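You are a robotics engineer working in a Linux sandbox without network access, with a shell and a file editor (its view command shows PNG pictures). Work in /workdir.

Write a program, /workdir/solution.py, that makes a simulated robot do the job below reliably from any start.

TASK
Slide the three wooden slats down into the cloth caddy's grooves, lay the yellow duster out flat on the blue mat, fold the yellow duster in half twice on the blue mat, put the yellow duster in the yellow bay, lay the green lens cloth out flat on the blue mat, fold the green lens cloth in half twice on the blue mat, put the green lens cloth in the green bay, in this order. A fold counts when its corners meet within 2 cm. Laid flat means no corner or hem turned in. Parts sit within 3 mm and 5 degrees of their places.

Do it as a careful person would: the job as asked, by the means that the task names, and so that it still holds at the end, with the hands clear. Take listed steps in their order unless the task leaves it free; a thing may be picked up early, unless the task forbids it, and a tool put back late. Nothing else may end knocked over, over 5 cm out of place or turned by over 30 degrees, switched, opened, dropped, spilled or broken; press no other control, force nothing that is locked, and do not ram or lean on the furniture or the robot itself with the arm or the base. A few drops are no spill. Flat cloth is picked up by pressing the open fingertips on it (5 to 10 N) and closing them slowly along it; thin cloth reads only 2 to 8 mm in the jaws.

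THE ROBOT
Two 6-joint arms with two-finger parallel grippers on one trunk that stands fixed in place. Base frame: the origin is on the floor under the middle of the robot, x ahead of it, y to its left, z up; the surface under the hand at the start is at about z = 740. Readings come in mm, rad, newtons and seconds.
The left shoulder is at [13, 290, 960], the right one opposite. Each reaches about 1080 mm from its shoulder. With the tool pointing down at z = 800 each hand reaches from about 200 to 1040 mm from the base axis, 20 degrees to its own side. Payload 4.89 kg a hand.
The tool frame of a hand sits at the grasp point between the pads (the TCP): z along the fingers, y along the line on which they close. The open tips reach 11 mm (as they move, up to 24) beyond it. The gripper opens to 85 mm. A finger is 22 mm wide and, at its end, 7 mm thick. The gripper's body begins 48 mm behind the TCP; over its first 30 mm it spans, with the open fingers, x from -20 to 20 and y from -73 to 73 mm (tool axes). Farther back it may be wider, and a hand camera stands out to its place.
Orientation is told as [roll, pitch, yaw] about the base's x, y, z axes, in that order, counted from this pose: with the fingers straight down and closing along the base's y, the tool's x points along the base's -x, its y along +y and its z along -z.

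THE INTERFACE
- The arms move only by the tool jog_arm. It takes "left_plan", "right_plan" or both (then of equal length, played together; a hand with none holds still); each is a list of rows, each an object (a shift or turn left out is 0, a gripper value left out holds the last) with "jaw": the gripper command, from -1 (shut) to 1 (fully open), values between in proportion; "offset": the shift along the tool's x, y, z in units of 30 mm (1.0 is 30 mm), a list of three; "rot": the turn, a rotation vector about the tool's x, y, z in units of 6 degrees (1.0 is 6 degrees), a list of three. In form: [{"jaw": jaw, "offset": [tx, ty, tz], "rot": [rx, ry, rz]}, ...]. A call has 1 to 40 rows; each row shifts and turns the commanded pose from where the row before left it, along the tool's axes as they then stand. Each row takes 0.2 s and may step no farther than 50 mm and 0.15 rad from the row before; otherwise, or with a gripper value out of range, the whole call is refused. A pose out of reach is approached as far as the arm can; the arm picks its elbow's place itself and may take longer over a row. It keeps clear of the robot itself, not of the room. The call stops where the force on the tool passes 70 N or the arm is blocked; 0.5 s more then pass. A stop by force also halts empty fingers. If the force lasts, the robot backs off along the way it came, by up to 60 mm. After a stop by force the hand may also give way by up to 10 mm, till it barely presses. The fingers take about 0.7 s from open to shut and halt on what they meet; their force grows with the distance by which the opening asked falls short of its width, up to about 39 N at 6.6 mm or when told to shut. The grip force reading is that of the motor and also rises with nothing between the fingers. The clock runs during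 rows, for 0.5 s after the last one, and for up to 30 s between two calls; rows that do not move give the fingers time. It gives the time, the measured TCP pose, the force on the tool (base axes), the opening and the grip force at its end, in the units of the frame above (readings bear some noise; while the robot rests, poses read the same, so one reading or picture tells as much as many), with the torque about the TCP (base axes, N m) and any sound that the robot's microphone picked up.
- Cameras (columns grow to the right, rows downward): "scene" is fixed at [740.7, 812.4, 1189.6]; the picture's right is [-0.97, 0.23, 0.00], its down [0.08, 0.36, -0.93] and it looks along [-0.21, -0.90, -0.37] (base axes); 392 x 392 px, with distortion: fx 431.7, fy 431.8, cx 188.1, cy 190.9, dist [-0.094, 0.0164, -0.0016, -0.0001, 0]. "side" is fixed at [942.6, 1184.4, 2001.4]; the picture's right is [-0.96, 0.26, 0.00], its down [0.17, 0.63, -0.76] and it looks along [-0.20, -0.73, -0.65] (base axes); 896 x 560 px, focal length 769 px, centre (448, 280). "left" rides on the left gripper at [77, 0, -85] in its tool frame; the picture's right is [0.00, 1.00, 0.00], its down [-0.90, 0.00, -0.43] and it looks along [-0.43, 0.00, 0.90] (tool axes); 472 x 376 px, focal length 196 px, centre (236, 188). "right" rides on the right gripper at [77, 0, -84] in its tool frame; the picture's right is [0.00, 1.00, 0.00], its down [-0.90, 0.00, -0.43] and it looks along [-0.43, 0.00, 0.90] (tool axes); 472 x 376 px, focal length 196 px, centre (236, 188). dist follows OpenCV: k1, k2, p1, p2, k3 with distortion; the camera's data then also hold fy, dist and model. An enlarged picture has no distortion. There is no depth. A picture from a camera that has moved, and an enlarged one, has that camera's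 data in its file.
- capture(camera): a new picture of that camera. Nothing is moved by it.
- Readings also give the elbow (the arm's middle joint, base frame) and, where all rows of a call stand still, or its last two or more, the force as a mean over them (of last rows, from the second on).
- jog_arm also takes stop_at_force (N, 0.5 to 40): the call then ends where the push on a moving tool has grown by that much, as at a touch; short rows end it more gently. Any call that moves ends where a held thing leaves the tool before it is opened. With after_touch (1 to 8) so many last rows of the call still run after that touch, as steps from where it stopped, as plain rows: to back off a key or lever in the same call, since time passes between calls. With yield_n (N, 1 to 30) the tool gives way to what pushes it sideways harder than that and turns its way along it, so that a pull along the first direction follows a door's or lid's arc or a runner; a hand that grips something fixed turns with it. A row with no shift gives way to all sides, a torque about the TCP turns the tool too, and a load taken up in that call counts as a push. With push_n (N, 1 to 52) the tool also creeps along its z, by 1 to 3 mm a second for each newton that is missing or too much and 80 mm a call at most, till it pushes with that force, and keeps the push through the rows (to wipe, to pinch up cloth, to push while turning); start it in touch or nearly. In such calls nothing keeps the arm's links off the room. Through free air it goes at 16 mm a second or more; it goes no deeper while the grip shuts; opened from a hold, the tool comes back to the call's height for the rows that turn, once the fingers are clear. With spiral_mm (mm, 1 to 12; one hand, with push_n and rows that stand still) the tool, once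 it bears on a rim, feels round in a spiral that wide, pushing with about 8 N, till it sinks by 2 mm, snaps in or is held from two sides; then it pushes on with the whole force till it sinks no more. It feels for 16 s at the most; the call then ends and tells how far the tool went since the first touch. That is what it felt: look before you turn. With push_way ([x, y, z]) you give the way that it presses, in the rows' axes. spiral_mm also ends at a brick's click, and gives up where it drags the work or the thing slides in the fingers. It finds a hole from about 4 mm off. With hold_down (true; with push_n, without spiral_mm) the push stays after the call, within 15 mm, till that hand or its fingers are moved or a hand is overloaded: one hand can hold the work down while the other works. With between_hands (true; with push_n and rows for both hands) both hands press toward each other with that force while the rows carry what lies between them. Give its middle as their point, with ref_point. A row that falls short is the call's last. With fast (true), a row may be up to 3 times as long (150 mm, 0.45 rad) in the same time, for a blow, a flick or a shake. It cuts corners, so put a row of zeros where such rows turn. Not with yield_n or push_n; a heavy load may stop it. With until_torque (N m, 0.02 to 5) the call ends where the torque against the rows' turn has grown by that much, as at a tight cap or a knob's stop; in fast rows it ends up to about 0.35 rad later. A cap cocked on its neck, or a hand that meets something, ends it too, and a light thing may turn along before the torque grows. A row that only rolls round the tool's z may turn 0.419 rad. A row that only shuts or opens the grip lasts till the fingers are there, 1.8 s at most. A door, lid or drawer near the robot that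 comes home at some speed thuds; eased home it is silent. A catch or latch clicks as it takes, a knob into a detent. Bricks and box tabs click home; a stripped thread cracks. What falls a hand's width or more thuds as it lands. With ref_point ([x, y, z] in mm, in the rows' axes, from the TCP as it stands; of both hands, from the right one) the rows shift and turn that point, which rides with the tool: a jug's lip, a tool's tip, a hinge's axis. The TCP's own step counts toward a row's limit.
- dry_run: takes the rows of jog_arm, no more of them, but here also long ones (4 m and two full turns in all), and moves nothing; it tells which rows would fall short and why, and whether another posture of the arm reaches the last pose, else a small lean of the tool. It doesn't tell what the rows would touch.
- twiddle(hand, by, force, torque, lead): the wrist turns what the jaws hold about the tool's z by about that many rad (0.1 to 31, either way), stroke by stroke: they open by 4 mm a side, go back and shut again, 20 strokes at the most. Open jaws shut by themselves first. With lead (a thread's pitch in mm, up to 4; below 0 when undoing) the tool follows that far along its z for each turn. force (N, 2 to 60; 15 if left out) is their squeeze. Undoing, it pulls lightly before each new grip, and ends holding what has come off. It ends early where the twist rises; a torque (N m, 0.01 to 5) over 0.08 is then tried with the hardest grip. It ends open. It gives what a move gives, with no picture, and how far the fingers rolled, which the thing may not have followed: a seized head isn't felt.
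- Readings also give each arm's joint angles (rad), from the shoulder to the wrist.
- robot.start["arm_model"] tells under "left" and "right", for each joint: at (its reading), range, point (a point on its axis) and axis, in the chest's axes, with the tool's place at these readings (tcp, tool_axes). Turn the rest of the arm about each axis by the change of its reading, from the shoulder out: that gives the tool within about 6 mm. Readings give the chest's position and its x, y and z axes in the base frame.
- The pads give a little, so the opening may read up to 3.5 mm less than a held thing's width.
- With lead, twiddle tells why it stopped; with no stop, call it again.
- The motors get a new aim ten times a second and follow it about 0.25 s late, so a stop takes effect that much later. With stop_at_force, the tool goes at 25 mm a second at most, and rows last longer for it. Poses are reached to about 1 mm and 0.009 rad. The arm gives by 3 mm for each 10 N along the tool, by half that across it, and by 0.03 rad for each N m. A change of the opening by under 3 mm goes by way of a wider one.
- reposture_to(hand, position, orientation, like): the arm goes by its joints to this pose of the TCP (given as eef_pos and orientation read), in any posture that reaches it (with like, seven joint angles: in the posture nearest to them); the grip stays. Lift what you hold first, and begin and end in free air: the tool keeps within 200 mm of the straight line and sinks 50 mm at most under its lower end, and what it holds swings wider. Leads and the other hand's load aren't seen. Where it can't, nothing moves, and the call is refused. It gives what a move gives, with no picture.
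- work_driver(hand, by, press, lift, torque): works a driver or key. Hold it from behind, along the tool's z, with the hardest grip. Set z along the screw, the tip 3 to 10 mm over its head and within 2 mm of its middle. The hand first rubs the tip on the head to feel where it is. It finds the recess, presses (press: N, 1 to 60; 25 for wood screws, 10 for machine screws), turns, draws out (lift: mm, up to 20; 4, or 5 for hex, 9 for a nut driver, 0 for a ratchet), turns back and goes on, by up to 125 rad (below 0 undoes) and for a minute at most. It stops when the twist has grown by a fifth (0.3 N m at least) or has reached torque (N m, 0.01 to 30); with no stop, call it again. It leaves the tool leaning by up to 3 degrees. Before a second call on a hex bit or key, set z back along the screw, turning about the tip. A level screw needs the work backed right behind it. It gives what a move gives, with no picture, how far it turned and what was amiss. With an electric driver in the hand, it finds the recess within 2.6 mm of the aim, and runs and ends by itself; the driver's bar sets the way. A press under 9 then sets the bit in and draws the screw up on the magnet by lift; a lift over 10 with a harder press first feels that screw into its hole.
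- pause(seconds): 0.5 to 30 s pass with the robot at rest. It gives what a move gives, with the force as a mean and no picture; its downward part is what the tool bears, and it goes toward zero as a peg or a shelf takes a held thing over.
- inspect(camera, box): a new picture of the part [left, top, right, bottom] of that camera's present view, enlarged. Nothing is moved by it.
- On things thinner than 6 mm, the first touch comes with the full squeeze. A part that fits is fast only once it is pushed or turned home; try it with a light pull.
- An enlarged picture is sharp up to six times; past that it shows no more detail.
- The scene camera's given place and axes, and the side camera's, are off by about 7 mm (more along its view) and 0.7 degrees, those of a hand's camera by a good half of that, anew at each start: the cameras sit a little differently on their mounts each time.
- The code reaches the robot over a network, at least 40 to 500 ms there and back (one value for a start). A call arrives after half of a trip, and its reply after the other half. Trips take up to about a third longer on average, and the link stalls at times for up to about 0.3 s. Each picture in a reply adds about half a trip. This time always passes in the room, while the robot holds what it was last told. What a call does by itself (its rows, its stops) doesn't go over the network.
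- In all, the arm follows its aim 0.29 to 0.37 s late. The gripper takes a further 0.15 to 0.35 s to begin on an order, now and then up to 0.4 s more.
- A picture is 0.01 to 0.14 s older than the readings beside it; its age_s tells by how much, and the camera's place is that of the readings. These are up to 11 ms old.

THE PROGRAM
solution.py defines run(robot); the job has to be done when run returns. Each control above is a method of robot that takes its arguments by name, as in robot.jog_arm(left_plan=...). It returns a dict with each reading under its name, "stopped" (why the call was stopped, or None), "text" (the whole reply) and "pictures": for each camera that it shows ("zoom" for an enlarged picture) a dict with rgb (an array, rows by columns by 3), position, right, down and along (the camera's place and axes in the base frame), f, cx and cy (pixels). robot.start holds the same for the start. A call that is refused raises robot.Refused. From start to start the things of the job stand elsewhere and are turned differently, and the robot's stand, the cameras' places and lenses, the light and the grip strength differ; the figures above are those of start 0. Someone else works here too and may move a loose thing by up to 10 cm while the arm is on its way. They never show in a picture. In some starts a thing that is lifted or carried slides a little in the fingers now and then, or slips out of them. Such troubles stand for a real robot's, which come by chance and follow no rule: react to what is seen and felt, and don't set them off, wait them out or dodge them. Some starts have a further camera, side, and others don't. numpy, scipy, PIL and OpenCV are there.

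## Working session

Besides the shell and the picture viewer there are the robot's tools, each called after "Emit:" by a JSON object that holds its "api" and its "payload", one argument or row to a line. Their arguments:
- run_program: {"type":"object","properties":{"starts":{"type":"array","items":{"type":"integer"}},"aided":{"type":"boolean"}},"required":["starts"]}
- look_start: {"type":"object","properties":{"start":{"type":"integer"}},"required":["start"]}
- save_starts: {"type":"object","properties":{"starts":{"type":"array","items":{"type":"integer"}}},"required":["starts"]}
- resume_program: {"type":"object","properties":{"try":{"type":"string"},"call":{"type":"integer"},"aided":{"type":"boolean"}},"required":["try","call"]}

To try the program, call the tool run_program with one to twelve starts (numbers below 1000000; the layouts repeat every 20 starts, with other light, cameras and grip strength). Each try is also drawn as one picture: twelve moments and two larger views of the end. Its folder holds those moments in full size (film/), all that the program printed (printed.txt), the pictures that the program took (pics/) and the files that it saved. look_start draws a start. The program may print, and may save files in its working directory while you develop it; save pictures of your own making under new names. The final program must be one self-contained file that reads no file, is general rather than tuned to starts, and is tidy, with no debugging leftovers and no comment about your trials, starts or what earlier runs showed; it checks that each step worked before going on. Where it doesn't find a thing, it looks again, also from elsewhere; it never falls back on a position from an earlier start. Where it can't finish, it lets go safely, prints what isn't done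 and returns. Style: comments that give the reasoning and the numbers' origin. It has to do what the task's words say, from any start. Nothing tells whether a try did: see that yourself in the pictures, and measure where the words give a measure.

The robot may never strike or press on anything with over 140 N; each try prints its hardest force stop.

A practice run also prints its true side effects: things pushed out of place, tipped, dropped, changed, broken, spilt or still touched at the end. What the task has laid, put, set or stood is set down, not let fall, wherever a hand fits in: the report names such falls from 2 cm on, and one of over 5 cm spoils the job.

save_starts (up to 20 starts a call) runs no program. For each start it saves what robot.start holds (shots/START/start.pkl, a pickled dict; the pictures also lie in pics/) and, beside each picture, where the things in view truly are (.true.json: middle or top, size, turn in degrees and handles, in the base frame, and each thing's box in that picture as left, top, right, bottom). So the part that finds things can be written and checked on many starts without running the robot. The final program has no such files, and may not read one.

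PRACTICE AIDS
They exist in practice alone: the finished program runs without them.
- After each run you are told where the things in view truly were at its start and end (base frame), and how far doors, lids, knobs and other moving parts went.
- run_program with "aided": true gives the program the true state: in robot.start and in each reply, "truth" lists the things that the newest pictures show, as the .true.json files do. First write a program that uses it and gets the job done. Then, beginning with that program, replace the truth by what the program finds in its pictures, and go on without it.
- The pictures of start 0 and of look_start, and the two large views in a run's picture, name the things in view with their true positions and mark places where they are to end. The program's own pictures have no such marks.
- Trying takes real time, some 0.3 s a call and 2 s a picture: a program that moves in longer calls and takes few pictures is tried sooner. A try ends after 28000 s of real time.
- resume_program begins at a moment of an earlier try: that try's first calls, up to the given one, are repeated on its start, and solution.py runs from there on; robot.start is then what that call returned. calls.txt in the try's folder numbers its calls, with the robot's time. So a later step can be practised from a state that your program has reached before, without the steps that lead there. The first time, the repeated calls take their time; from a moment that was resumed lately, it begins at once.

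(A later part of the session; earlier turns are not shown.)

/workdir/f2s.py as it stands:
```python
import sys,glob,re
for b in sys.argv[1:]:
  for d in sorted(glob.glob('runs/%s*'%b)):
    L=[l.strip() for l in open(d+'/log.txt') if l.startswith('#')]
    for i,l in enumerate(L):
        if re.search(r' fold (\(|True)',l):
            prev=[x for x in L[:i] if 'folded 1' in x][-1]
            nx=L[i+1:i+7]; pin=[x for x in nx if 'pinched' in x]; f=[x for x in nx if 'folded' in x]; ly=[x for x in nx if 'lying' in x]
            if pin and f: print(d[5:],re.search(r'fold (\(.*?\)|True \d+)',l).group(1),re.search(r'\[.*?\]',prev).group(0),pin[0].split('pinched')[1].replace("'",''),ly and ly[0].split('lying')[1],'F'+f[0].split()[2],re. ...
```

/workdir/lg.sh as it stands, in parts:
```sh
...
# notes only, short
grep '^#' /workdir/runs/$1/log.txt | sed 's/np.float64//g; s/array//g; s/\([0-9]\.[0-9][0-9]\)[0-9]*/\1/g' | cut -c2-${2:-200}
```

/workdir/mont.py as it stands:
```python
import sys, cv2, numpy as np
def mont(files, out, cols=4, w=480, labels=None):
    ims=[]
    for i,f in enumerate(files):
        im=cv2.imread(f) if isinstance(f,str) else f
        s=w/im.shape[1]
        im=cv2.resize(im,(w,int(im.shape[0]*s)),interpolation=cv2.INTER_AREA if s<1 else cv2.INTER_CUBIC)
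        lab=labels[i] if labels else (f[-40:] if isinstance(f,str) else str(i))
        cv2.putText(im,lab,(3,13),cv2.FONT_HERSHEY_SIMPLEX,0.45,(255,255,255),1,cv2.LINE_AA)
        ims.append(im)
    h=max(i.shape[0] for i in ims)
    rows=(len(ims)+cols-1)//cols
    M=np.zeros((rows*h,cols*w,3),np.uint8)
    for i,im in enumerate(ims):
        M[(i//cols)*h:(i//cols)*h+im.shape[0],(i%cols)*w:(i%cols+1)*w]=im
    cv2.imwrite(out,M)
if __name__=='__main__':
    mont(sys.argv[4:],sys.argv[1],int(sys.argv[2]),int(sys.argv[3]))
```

View /workdir/v/m.png

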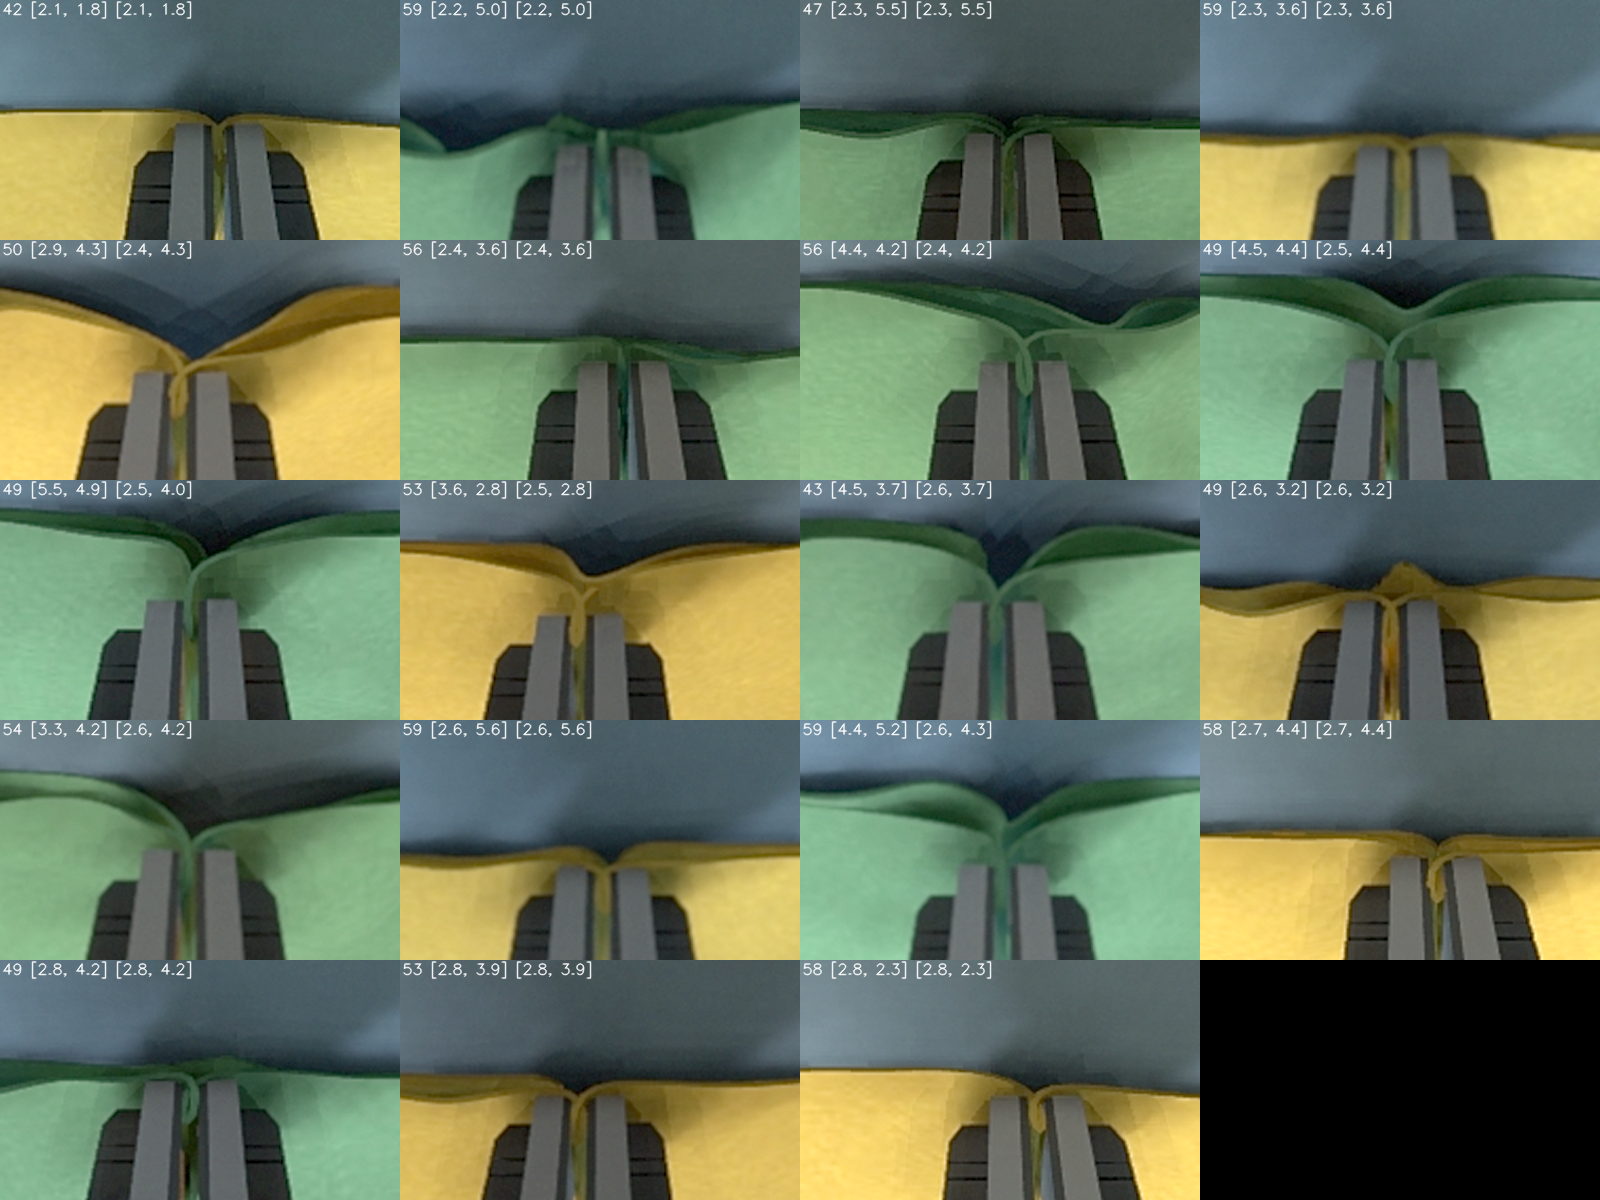

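```bash
cd /workdir; grep -h "RESULT" runs/036*/log.txt | sed 's/#t=[0-9]* RESULT T//' | awk '{v=substr($1,3); $1=substr($1,1,2); print v,$0}' | sort | sed 's/np.float64//g' | cut -c1-120; python3 f2s.py 034 035 | cut -c1-150
```

```text
V0 00 (38, 4, 14, 0.3, '') 0 [5.1 4.5] (4.5, 4.0) (4.5, 3.6)
V0 01 (38, 4, 14, 0.3, '') 39 [4. 4.] (5.1, 3.6) (4.7, 3.6)
V0 03 (38, 4, 14, 0.3, '') 19.5 [4.7 2.9] (4.0, 3.2) (4.0, 3.2)
V0 04 (38, 4, 14, 0.3, '') -19.5 [6.9 5. ] (4.1, 3.1) (4.0, 3.1)
V0 05 (38, 4, 14, 0.3, '') 0 [4. 4.8] (1.6, 2.9) (1.6, 2.9)
V0 06 (38, 4, 14, 0.3, '') 39 [4.8 6.4] (6.2, 3.1) (6.2, 3.1)
V0 06 (38, 4, 14, 0.3, '') 39 [6.1 4. ] (3.5, 3.5) (3.5, 3.5)
V0 06 (38, 4, 14, 0.3, '') 39 [6.2 6. ] (4.0, 3.8) (4.0, 3.8)
V0 07 (38, 4, 14, 0.3, '') -39 [5.7 4.4] (3.3, 3.6) (3.3, 3.4)
V0 09 (38, 4, 14, 0.3, '') -19.5 [2.6 3.9] (2.8, 3.3) (2.8, 3.3)
V1 01 (43, 8, 14, 0.3, '') 39 [10. 8.5] (2.3, 3.0) (2.3, 3.0)
V1 02 (43, 8, 14, 0.3, '') -39 [8.4 9.4] (2.3, 4.1) (2.3, 2.2)
V1 04 (43, 8, 14, 0.3, '') -19.5 [8.9 6.2] (3.0, 6.5) (2.3, 4.1)
V1 05 (43, 8, 14, 0.3, '') 0 [8.9 9.4] (4.4, 3.8) (2.2, 3.7)
V1 06 (43, 8, 14, 0.3, '') 39 [ 8. 10.5] (4.0, 3.7) (4.0, 3.7)
V1 07 (43, 8, 14, 0.3, '') -39 [11.1 6.5] (7.9, 3.3) (7.4, 3.3)
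V1 07 (43, 8, 14, 0.3, '') -39 [9.6 6.7] (9.0, 7.1) (8.7, 6.3)
V1 08 (43, 8, 14, 0.3, '') 19.5 [9. 9.9] (4.7, 3.3) (4.7, 3.3)
V2 00 (43, 4, 12, 0.001, '') 0 [3.5 5.6] (4.4, 3.7) (4.4, 3.7)
V2 00 (43, 4, 12, 0.001, '') 0 [4.5 4.3] (2.7, 3.2) (2.7, 3.2)
V2 00 (43, 4, 12, 0.001, '') 0 [5. 4.5] (8.4, 3.0) (8.4, 3.0)
V2 02 (43, 4, 12, 0.001, '') -39 [7.2 6.1] (4.8, 4.1) (4.6, 4.1)
V2 03 (43, 4, 12, 0.001, '') 19.5 [4.9 6.7] (2.8, 4.0) (2.5, 3.6)
V2 05 (43, 4, 12, 0.001, '') 0 [5.9 5.5] (5.5, 3.0) (4.3, 3.0)
V2 08 (43, 4, 12, 0.001, '') 19.5 [4.9 5.6] (6.2, 3.0) (4.6, 3.0)
V2 08 (43, 4, 12, 0.001, '') 19.5 [5.4 4.7] (3.7, 3.2) (3.7, 3.2)
V3 00 (43, 5, 14, 0.3, 'lead') 0 [6.1 6.6] (4.3, 3.3) (4.3, 3.3)
V3 00 (43, 5, 14, 0.3, 'lead') 0 [7. 6.] (5.2, 3.3) (5.2, 3.2)
V3 00 (43, 5, 14, 0.3, 'lead') 0 [8.5 6.5] (4.6, 4.1) (4.3, 4.1)
V3 01 (43, 5, 14, 0.3, 'lead') 39 [5.8 6.8] (4.4, 3.8) (4.4, 3.8)
V3 01 (43, 5, 14, 0.3, 'lead') 39 [6.3 7.8] (2.2, 3.4) (2.2, 2.2)
V3 01 (43, 5, 14, 0.3, 'lead') 39 [6.9 7.1] (4.6, 3.4) (4.6, 3.4)
V3 03 (43, 5, 14, 0.3, 'lead') 19.5 [7.1 5. ] (3.7, 3.2) (3.7, 3.2)
V3 04 (43, 5, 14, 0.3, 'lead') -19.5 [6.2 6.9] (8.6, 0.1) (8.7, 0.1)
V3 09 (43, 5, 14, 0.3, 'lead') -19.5 [7.2 6.1] (6.8, 1.5) (3.5, 1.5)
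V3 09 (43, 5, 14, 0.3, 'lead') -19.5 [8.8 8. ] (3.7, 3.1) (3.7, 2.9)
V4 00 (43, 4, 14, 0.3, '') 0 [6.3 4.5] (2.2, 4.7) (2.2, 4.7)
V4 01 (43, 4, 14, 0.3, '') 39 [3.7 4.2] (6.1, 3.4) (2.8, 3.4)
V4 01 (43, 4, 14, 0.3, '') 39 [4.4 5. ] (2.2, 3.1) (2.2, 3.1)
V4 01 (43, 4, 14, 0.3, '') 39 [5.5 6.1] (4.5, 4.7) (4.5, 2.4)
V4 02 (43, 4, 14, 0.3, '') -39 [3.5 5.1] (3.5, 4.9) (2.5, 4.9)
V4 02 (43, 4, 14, 0.3, '') -39 [4.6 5.2] (2.4, 2.4) (2.4, 2.4)
V4 02 (43, 4, 14, 0.3, '') -39 [5.3 3.3] (5.9, 3.3) (4.9, 3.3)
V4 04 (43, 4, 14, 0.3, '') -19.5 [5.9 4.6] (8.0, 2.5) (6.2, 2.5)
V4 05 (43, 4, 14, 0.3, '') 0 [6.2 5.1] (7.9, 4.5) (6.9, 2.1)
V4 10 (43, 4, 14, 0.3, '') 0 [6.1 5.6] (2.7, 2.3) (2.7, 2.3)
V5 00 (38, 8, 14, 0.3, '') 0 [8.4 8.5] (2.0, 3.8) (2.0, 3.8)
V5 01 (38, 8, 14, 0.3, '') 39 [8.3 8.3] (1.9, 3.1) (1.9, 2.9)
V5 02 (38, 8, 14, 0.3, '') -39 [8.8 7.6] (5.9, 4.2) (4.3, 3.9)
V5 02 (38, 8, 14, 0.3, '') -39 [9.1 8.9] (4.9, 3.4) (3.5, 3.4)
V5 02 (38, 8, 14, 0.3, '') -39 [9.2 8.8] (4.4, 3.4) (4.4, 3.4)
V5 03 (38, 8, 14, 0.3, '') 19.5 [10. 10.1] (2.1, 3.0) (2.1, 3.0)
V5 03 (38, 8, 14, 0.3, '') 19.5 [8.8 9.8] (2.2, 3.2) (2.2, 3.2)
V5 03 (38, 8, 14, 0.3, '') 19.5 [9. 9.] (3.8, 3.0) (3.8, 3.0)
V5 05 (38, 8, 14, 0.3, '') 0 [8. 7.7] (2.6, 3.1) (2.3, 3.1)
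V6 00 (43, 5, 14, 0.3, 'sym') 0 [5.9 5.7] (4.0, 2.4) (4.0, 2.4)
V6 01 (43, 5, 14, 0.3, 'sym') 39 [5.9 5.9] (2.5, 2.4) (2.5, 2.4)
V6 02 (43, 5, 14, 0.3, 'sym') -39 [6.1 5.8] (3.7, 4.1) (3.7, 4.1)
V6 03 (43, 5, 14, 0.3, 'sym') 19.5 [6. 6.4] (3.2, 3.0) (3.2, 3.0)
V6 03 (43, 5, 14, 0.3, 'sym') 19.5 [6.1 6.7] (4.2, 4.5) (4.2, 4.5)
V6 03 (43, 5, 14, 0.3, 'sym') 19.5 [6.2 6.1] (4.6, 3.7) (4.6, 3.1)
V6 04 (43, 5, 14, 0.3, 'sym') -19.5 [6. 5.9] (10.5, 9.7) (10.1, 9.7)
V6 04 (43, 5, 14, 0.3, 'sym') -19.5 [6.2 6.5] (2.7, 2.7) (2.7, 2.7)
V6 04 (43, 5, 14, 0.3, 'sym') -19.5 [6.3 5.6] (9.7, 2.8) (8.2, 2.8)
V6 06 (43, 5, 14, 0.3, 'sym') 39 [6.1 6.1] (3.3, 3.0) (3.3, 3.0)
V7 01 (43, 2.5, 14, 0.15, '') 39 [2.9 2.2] (5.9, 3.1) (5.9, 3.1)
V7 02 (43, 2.5, 14, 0.15, '') -39 [4. 5.4] (2.3, 2.3) (2.3, 2.3)
V7 03 (43, 2.5, 14, 0.15, '') 19.5 [2.5 4.7] (3.2, 4.0) (3.2, 4.0)
V7 04 (43, 2.5, 14, 0.15, '') -19.5 [3.4 4.1] (4.9, 3.3) (4.4, 3.3)
V7 04 (43, 2.5, 14, 0.15, '') -19.5 [3.7 3.5] (4.4, 4.0) (4.0, 4.0)
V7 04 (43, 2.5, 14, 0.15, '') -19.5 [4.8 3.6] (7.8, 3.3) (4.6, 3.3)
V7 05 (43, 2.5, 14, 0.15, '') 0 [2.3 2.7] (4.4, 3.5) (3.8, 3.5)
V7 05 (43, 2.5, 14, 0.15, '') 0 [3.7 5.5] (3.9, 3.1) (3.9, 3.1)
V7 07 (43, 2.5, 14, 0.15, '') -39 [4.2 5.1] (4.1, 8.8) (4.1, 8.3)
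V8 00 (43, 7, 13, 0.001, 'skim') 0 [ 0.5 11.1] (3.7, 1.7) (3.7, 1.1)
V8 02 (43, 7, 13, 0.001, 'skim') -39 [0.6 8.6] (2.5, 4.4) (2.5, 2.6)
V8 03 (43, 7, 13, 0.001, 'skim') 19.5 [ 0.7 10.3] (2.9, 3.0) (2.9, 3.0)
V8 04 (43, 7, 13, 0.001, 'skim') -19.5 [-0.2 9.1] (8.9, 3.9) (8.9, 2.4)
V8 05 (43, 7, 13, 0.001, 'skim') 0 [ 0.9 11.7] (11.1, 3.6) (11.1, 3.1)
V8 05 (43, 7, 13, 0.001, 'skim') 0 [ 0.9 12.7] (8.6, 3.0) (8.6, 2.4)
V8 05 (43, 7, 13, 0.001, 'skim') 0 [-0.8 12.6] (2.5, 3.1) (2.5, 2.9)
V8 06 (43, 7, 13, 0.001, 'skim') 39 [ 0.9 10.1] (5.9, 3.9) (5.9, 3.5)
V8 08 (43, 7, 13, 0.001, 'skim') 19.5 [0.8 7.5] (9.8, 2.8) (9.6, 2.7)
034_start172 True 10 [136.3 278.6 136.3 273.1]  [right, left] [4.1, 3.4] [4.1, 3.4]  0.0 4.1 F2 [137.6 152.3 136.7 136. ] 32
034_start172 True 10 [135.9 274.2 135.9 270.1]  [right, left] [3.6, 5.9] [3.6, 4.7]  0.0 3.6 F2 [135.2 162.2 146.7 132.4] 55
034_start172 True 10 [137.4 275.6 134.7 277. ]  [right, left] [4.2, 3.1] [3.9, 3.1]  0.0 4.4 F2 [143.  146.3 136.2 136.7] 23
034_start172 True 10 [136.3 280.7 133.5 272.6]  [right, left] [4.9, 3.3] [4.1, 3.3]  0.0 4.1 F2 [140.  157.1 141.  140.2] 42
034_start173 True 6 [130.6 272.8 136.1 275.5]  [right, left] [3.7, 3.2] [3.7, 3.2]  0.0 3.7 F2 [156.1 146.  132.1 133.4] 44
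034_start173 True 6 [135.6 276.1 135.6 276.1]  [right, left] [5.4, 4.7] [5.4, 4.7]  0.0 5.4 F2 [137.5 160.  148.2 136.5] 53
034_start173 True 6 [136.5 279.1 136.4 275. ]  [right, left] [4.4, 4.4] [4.4, 4.4]  0.0 4.4 F2 [136.7 160.  138.  136.8] 47
034_start173 True 6 [137.6 274.5 134.8 274.5]  [right, left] [3.4, 3.2] [3.4, 3.2]  0.0 3.4 F2 [142.2 138.2 136.6 138.2] 12
034_start174 True 10 [136.5 279.1 136.5 277.7]  [right, left] [3.9, 6.8] [3.9, 6.8]  0.0 3.9 F2 [138.9 141.4 138.7 133.1] 11
034_start174 True 10 [136.6 277.2 136.6 274.4]  [right, left] [6.9, 3.4] [6.9, 3.8]  0.0 6.9 F2 [137.  158.7 149.8 134.8] 52
034_start174 True 10 [135.9 275.5 135.8 272.8]  [right, left] [4.6, 5.0] [4.6, 5.0]  0.0 4.6 F2 [137.2 139.9 136.5 126.3] 21
034_start175 True 6 [135.4 274.  135.4 275.3]  [right, left] [4.4, 4.0] [4.4, 4.0]  0.0 4.4 F2 [135.6 153.2 144.4 137.8] 37
034_start175 True 6 [135.9 276.8 138.7 272.6]  [right, left] [6.4, 8.4] [5.8, 8.4]  0.0 5.8 F2 [137.7 133.8 149.7 132.3] 28
034_start175 True 6 [138.7 278.2 130.4 275.7]  [right, left] [6.5, 6.8] [6.5, 6.8]  0.0 6.5 F2 [140.8 155.9 141.7 129.2] 40
034_start176 True 10 [137.2 279.1 137.2 273.6]  [right, left] [3.9, 3.6] [3.9, 3.6]  0.0 3.9 F2 [136.1 160.1 147.9 134.1] 52
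034_start176 True 10 [132.2 283.1 140.8 276.1]  [right, left] [10.0, 4.6] [10.0, 3.8]  0.0 10.0 F2 [135.7 191.5 178.3 142.7] 138
034_start177 True 6 [135.2 272.7 135.2 276.8]  [right, left] [4.0, 4.1] [4.0, 4.1]  0.0 4.0 F2 [135.6 140.9 138.4 136.9] 10
034_start177 True 6 [136.6 275.5 136.5 276.8]  [right, left] [4.3, 3.2] [4.3, 3.2]  0.0 4.3 F2 [140.6 143.5 132.4 136.9] 16
034_start178 True 10 [139.9 279.5 134.3 269.9]  [right, left] [4.1, 5.1] [3.7, 4.4]  0.0 3.7 F2 [138.7 162.7 151.  138.8] 60
034_start178 True 10 [136.7 276.7 136.7 276.7]  [right, left] [3.7, 3.5] [3.7, 3.5]  0.0 3.7 F2 [136.5 160.1 137.9 138.2] 47
034_start178 True 10 [134.6 278.1 137.4 276.7]  [right, left] [4.2, 9.5] [4.2, 9.0]  0.0 4.2 F2 [134.4 151.4 137.5 139.2] 30
034_start179 True 6 [136.4 273.  136.4 277.1]  [right, left] [3.8, 3.9] [3.8, 3.9]  0.0 3.8 F2 [136.7 162.6 144.2 133.1] 54
034_start179 True 6 [136.3 278.6 136.4 270.5]  [right, left] [3.9, 5.5] [3.9, 5.5]  0.0 3.9 F2 [140.4 144.  122.5 136.7] 32
034_start179 True 6 [136.5 275.8 136.5 273. ]  [right, left] [3.7, 3.5] [3.7, 3.5]  0.0 3.7 F2 [135.2 158.9 145.5 133.4] 48
034_start180 True 10 [135.7 275.4 135.7 276.7]  [right, left] [5.3, 3.6] [4.4, 3.6]  0.0 4.4 F2 [ 73.4 137.5 132.5 159.3] 134
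034_start180 True 10 [136.  273.8 136.  276.5]  [right, left] [3.6, 3.5] [3.6, 3.5]  0.0 3.6 F2 [134.6 137.8 136.  139.2] 7
034_start181 True 6 [137.7 279.4 137.8 275.2]  [right, left] [3.6, 4.7] [3.6, 4.7]  0.0 3.6 F2 [137.7 159.4 146.5 135. ] 50
034_start181 True 6 [138.7 278.6 138.7 273. ]  [right, left] [4.2, 4.5] [4.2, 3.8]  0.0 4.2 F2 [136.5 166.9 145.9 132.9] 64
034_start181 True 6 [137.7 277.6 137.7 279. ]  [right, left] [3.7, 3.2] [3.7, 3.2]  0.0 3.7 F2 [136.2 160.7 144.5 135.3] 51
034_start182 True 10 [137.1 279.6 137.1 275.4]  [right, left] [4.4, 7.3] [4.1, 5.4]  0.0 4.1 F2 [132.1 154.5 150.4 133.9] 46
034_start183 True 6 [133.6 272.2 136.4 279. ]  [right, left] [6.9, 3.1] [6.9, 2.8]  0.0 6.9 F2 [129.1 148.2 132.3 133.8] 28
034_start183 True 6 [136.9 273.8 131.4 275.1]  [right, left] [4.6, 4.1] [4.4, 4.1]  0.0 4.4 F2 [139.3 133.8 148.4 131.5] 26
034_start183 True 6 [137.3 276.  131.8 273.3]  [right, left] [3.9, 4.4] [3.9, 4.4]  0.0 3.9 F2 [135.2 150.8 139.9 138.3] 29
034_start183 True 6 [136.9 277.4 136.8 274.6]  [right, left] [3.5, 4.2] [3.5, 4.2]  0.0 3.5 F2 [136.5 150.5 139.3 136.7] 28
034_start183 True 6 [133.4 281.5 133.5 270.9]  [right, left] [4.5, 4.0] [4.5, 4.0]  0.0 4.5 F2 [131.3 138.3 160.8 148.5] 54
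035_start184 True 12 [136.9 278.  134.1 275.3]  [right, left] [2.6, 3.9] [2.6, 3.9]  0.0 2.6 F2 [135.  186.8 155.5 137.9] 107
035_start185 True 8 [135.7 276.4 135.7 275.1]  [right, left] [2.1, 4.2] [1.5, 4.2]  0.51 1.5 F2 [163.2 191.8 117.4 138. ] 123
035_start186 True 16 [135.9 275.3 135.9 278. ]  [right, left] [4.3, 4.0] [3.9, 3.6]  0.0 3.9 F2 [137.  137.4 137.  138.8] 5
035_start186 True 12 [138.1 276.9 135.3 274.1]  [right, left] [2.4, 3.9] [2.4, 3.9]  0.13 2.4 F2 [132.3 202.4 176.7 136.6] 154
035_start188 True 8 [135.6 277.1 135.6 275.7]  [right, left] [3.2, 3.3] [1.5, 2.8]  0.64 1.5 F2 [129.5 192.8 156.  121.4] 119
035_start189 True 16 [136.8 276.7 136.8 275.4]  [right, left] [2.9, 5.4] [2.9, 4.8]  0.0 2.9 F2 [142.3 138.7 138.1 137.3] 12
035_start190 True 12 [135.4 279.8 135.4 273.1]  [right, left] [2.1, 3.6] [2.1, 3.6]  0.0 2.1 F2 [133.7 170.9 160.3 136.3] 84
035_start190 True 8 [138.3 273.7 135.5 275. ]  [right, left] [1.6, 3.3] [1.6, 3.3]  0.13 1.6 F2 [152.4 201.1 127.4 132. ] 133
035_start191 True 8 [136.9 276.8 136.9 275.5]  [right, left] [0.2, 3.2] [0.2, 3.2]  0.47 2.1 F1 [132.4 270.7 137.6 262.7] 8
035_start191 True 8 [132.4 270.7 137.6 262.7]  [right, left] [2.7, 2.8] [2.1, 2.8]  0.47 2.1 F2 [132.3 200.7 211.7 134. ] 198
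035_start192 True 16 [136.4 274.5 133.7 274.5]  [right, left] [4.9, 3.2] [3.3, 3.2]  0.0 3.3 F2 [139.2 139.3 139.2 136.5] 8
035_start193 True 12 [138.  277.6 135.3 273.5]  [right, left] [3.0, 2.2] [2.6, 2.2]  0.07 2.6 F2 [127.1 187.6 193.4 146.7] 153
035_start193 True 8 [133.4 278.1 136.1 274.1]  [right, left] [2.0, 3.2] [2.0, 3.4]  0.49 2.0 F2 [154.5 240.7 236.9 125.3] 289
035_start194 True 8 [135.4 277.7 138.2 276.3]  [right, left] [1.8, 5.6] [1.8, 5.6]  0.69 1.8 F2 [139.  214.1 191.4 128.8] 190
035_start194 True 16 [147.6 278.5 144.8 276.9]  [right, left] [6.2, 2.3] [2.0, 2.3]  0.0 2.0 F2 [149.  137.3 144.8 141.8] 27
```

```bash
cd /workdir; R=runs/037_start; python3 mont.py v/m.png 4 400 ${R}49/o59.png ${R}58/o07.png ${R}58/o21.png ${R}58/o31.png ${R}59/o45.png ${R}59/o49.png ${R}59/o63.png ${R}42/o14.png ${R}42/o21.png ${R}43/o43.png ${R}53/o16.png ${R}58/o14.png ${R}59/o39.png ${R}54/o21.png ${R}47/o20.png ${R}42/o09.png
```

```text
(no output)
```

View /workdir/v/m.png

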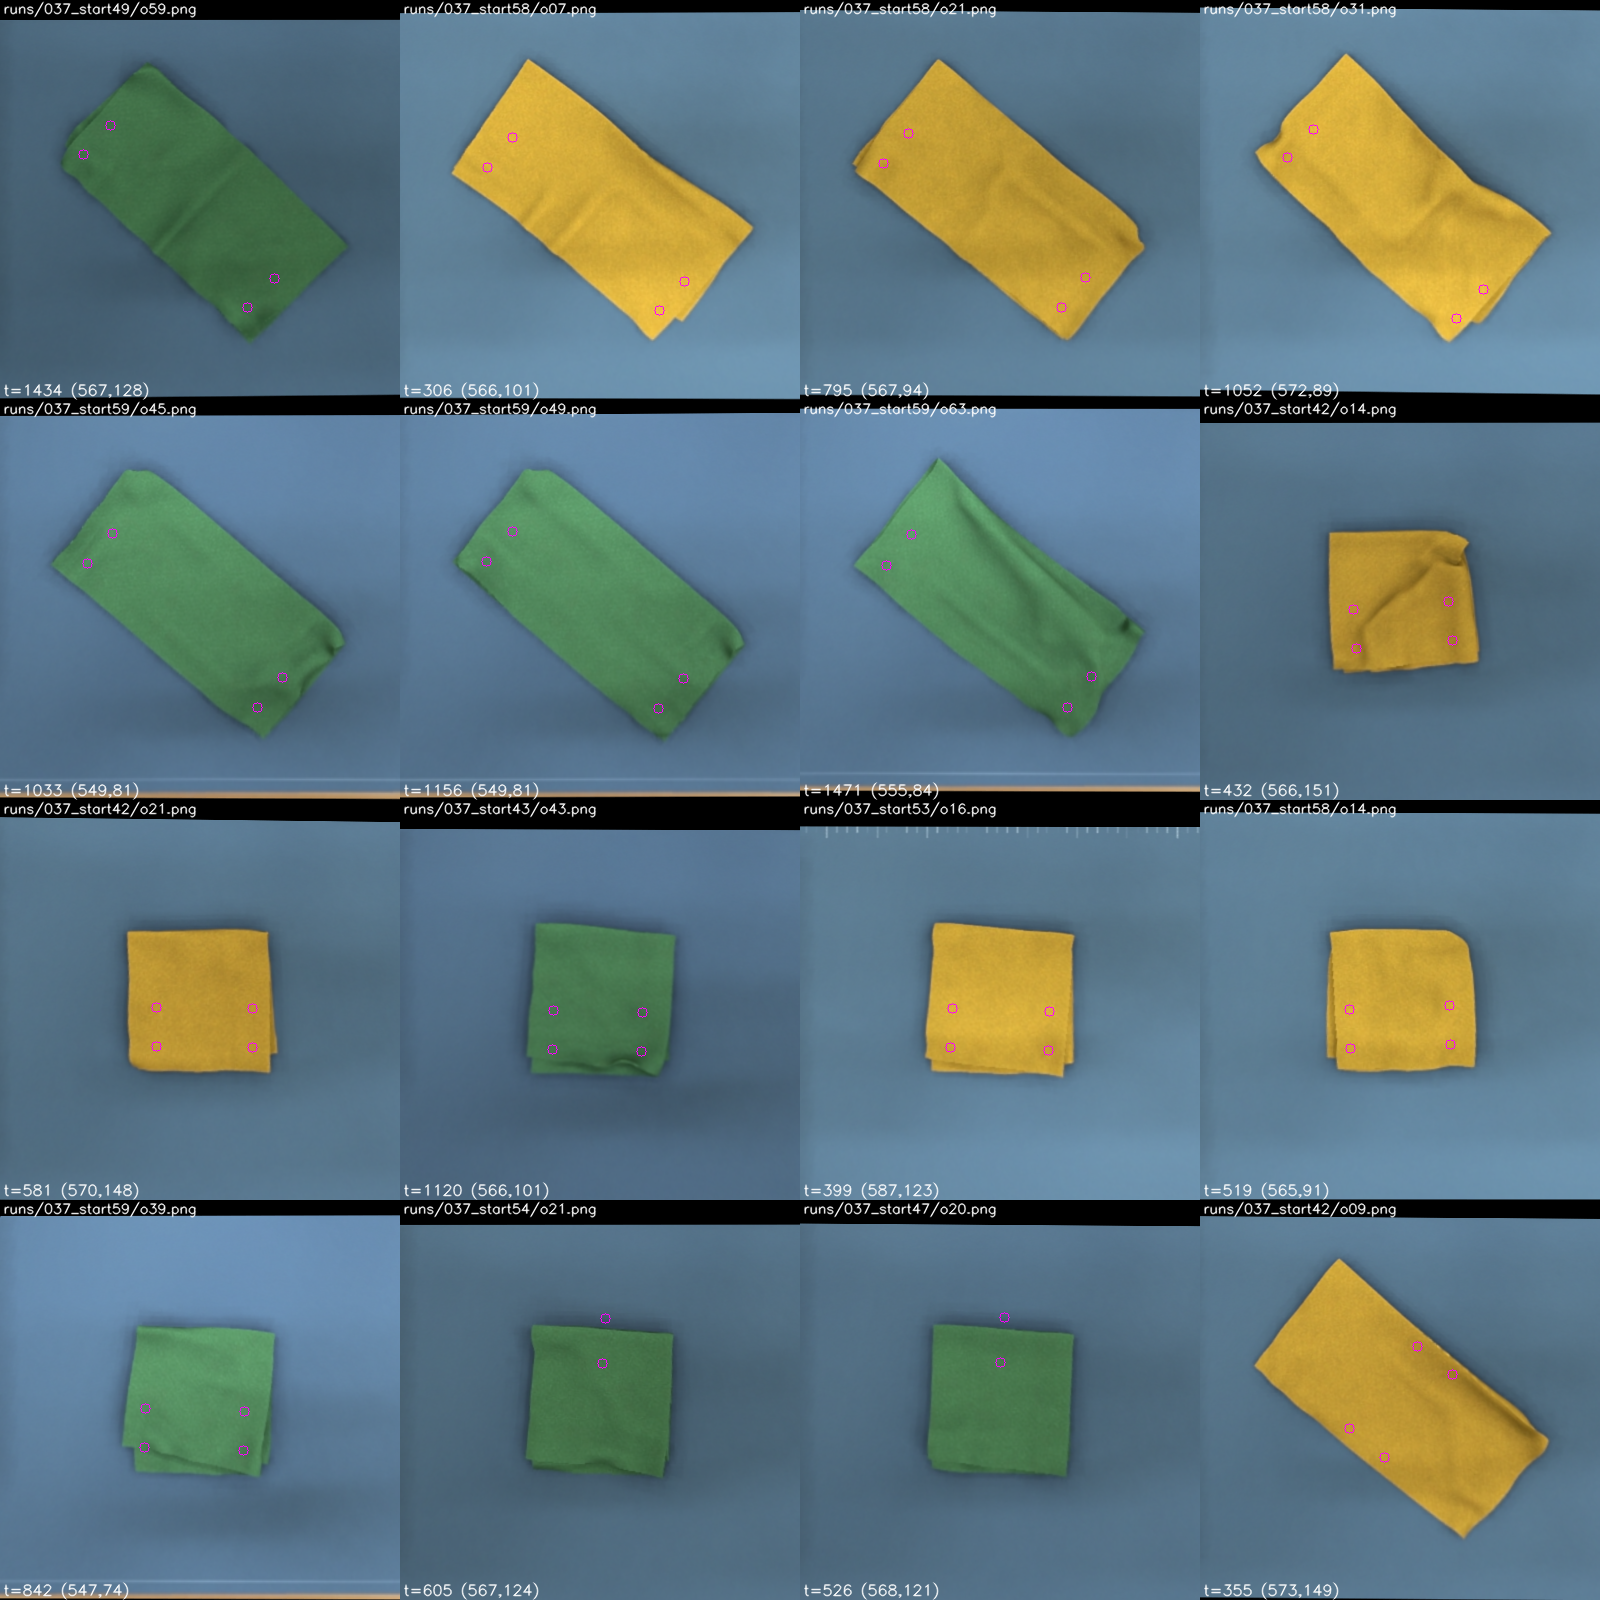

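```bash
cd /workdir; R=runs/037_start; python3 mont.py v/m.png 6 320 $(for i in 22 23 24 25 26 27 28 29 30 31 32 33 ; do echo ${R}42/o$i.png; done) $(for i in 49 50 51 52 53 54; do echo ${R}42/o$i.png; done) $(for i in 14 16 17 18 19 20 21 22 23 ; do echo ${R}50/o$i.png; done) $(for i in 25 27 28 29 30 31 32 33 34; do echo ${R}47/o$i.png; done)
```

```text
(no output)
```

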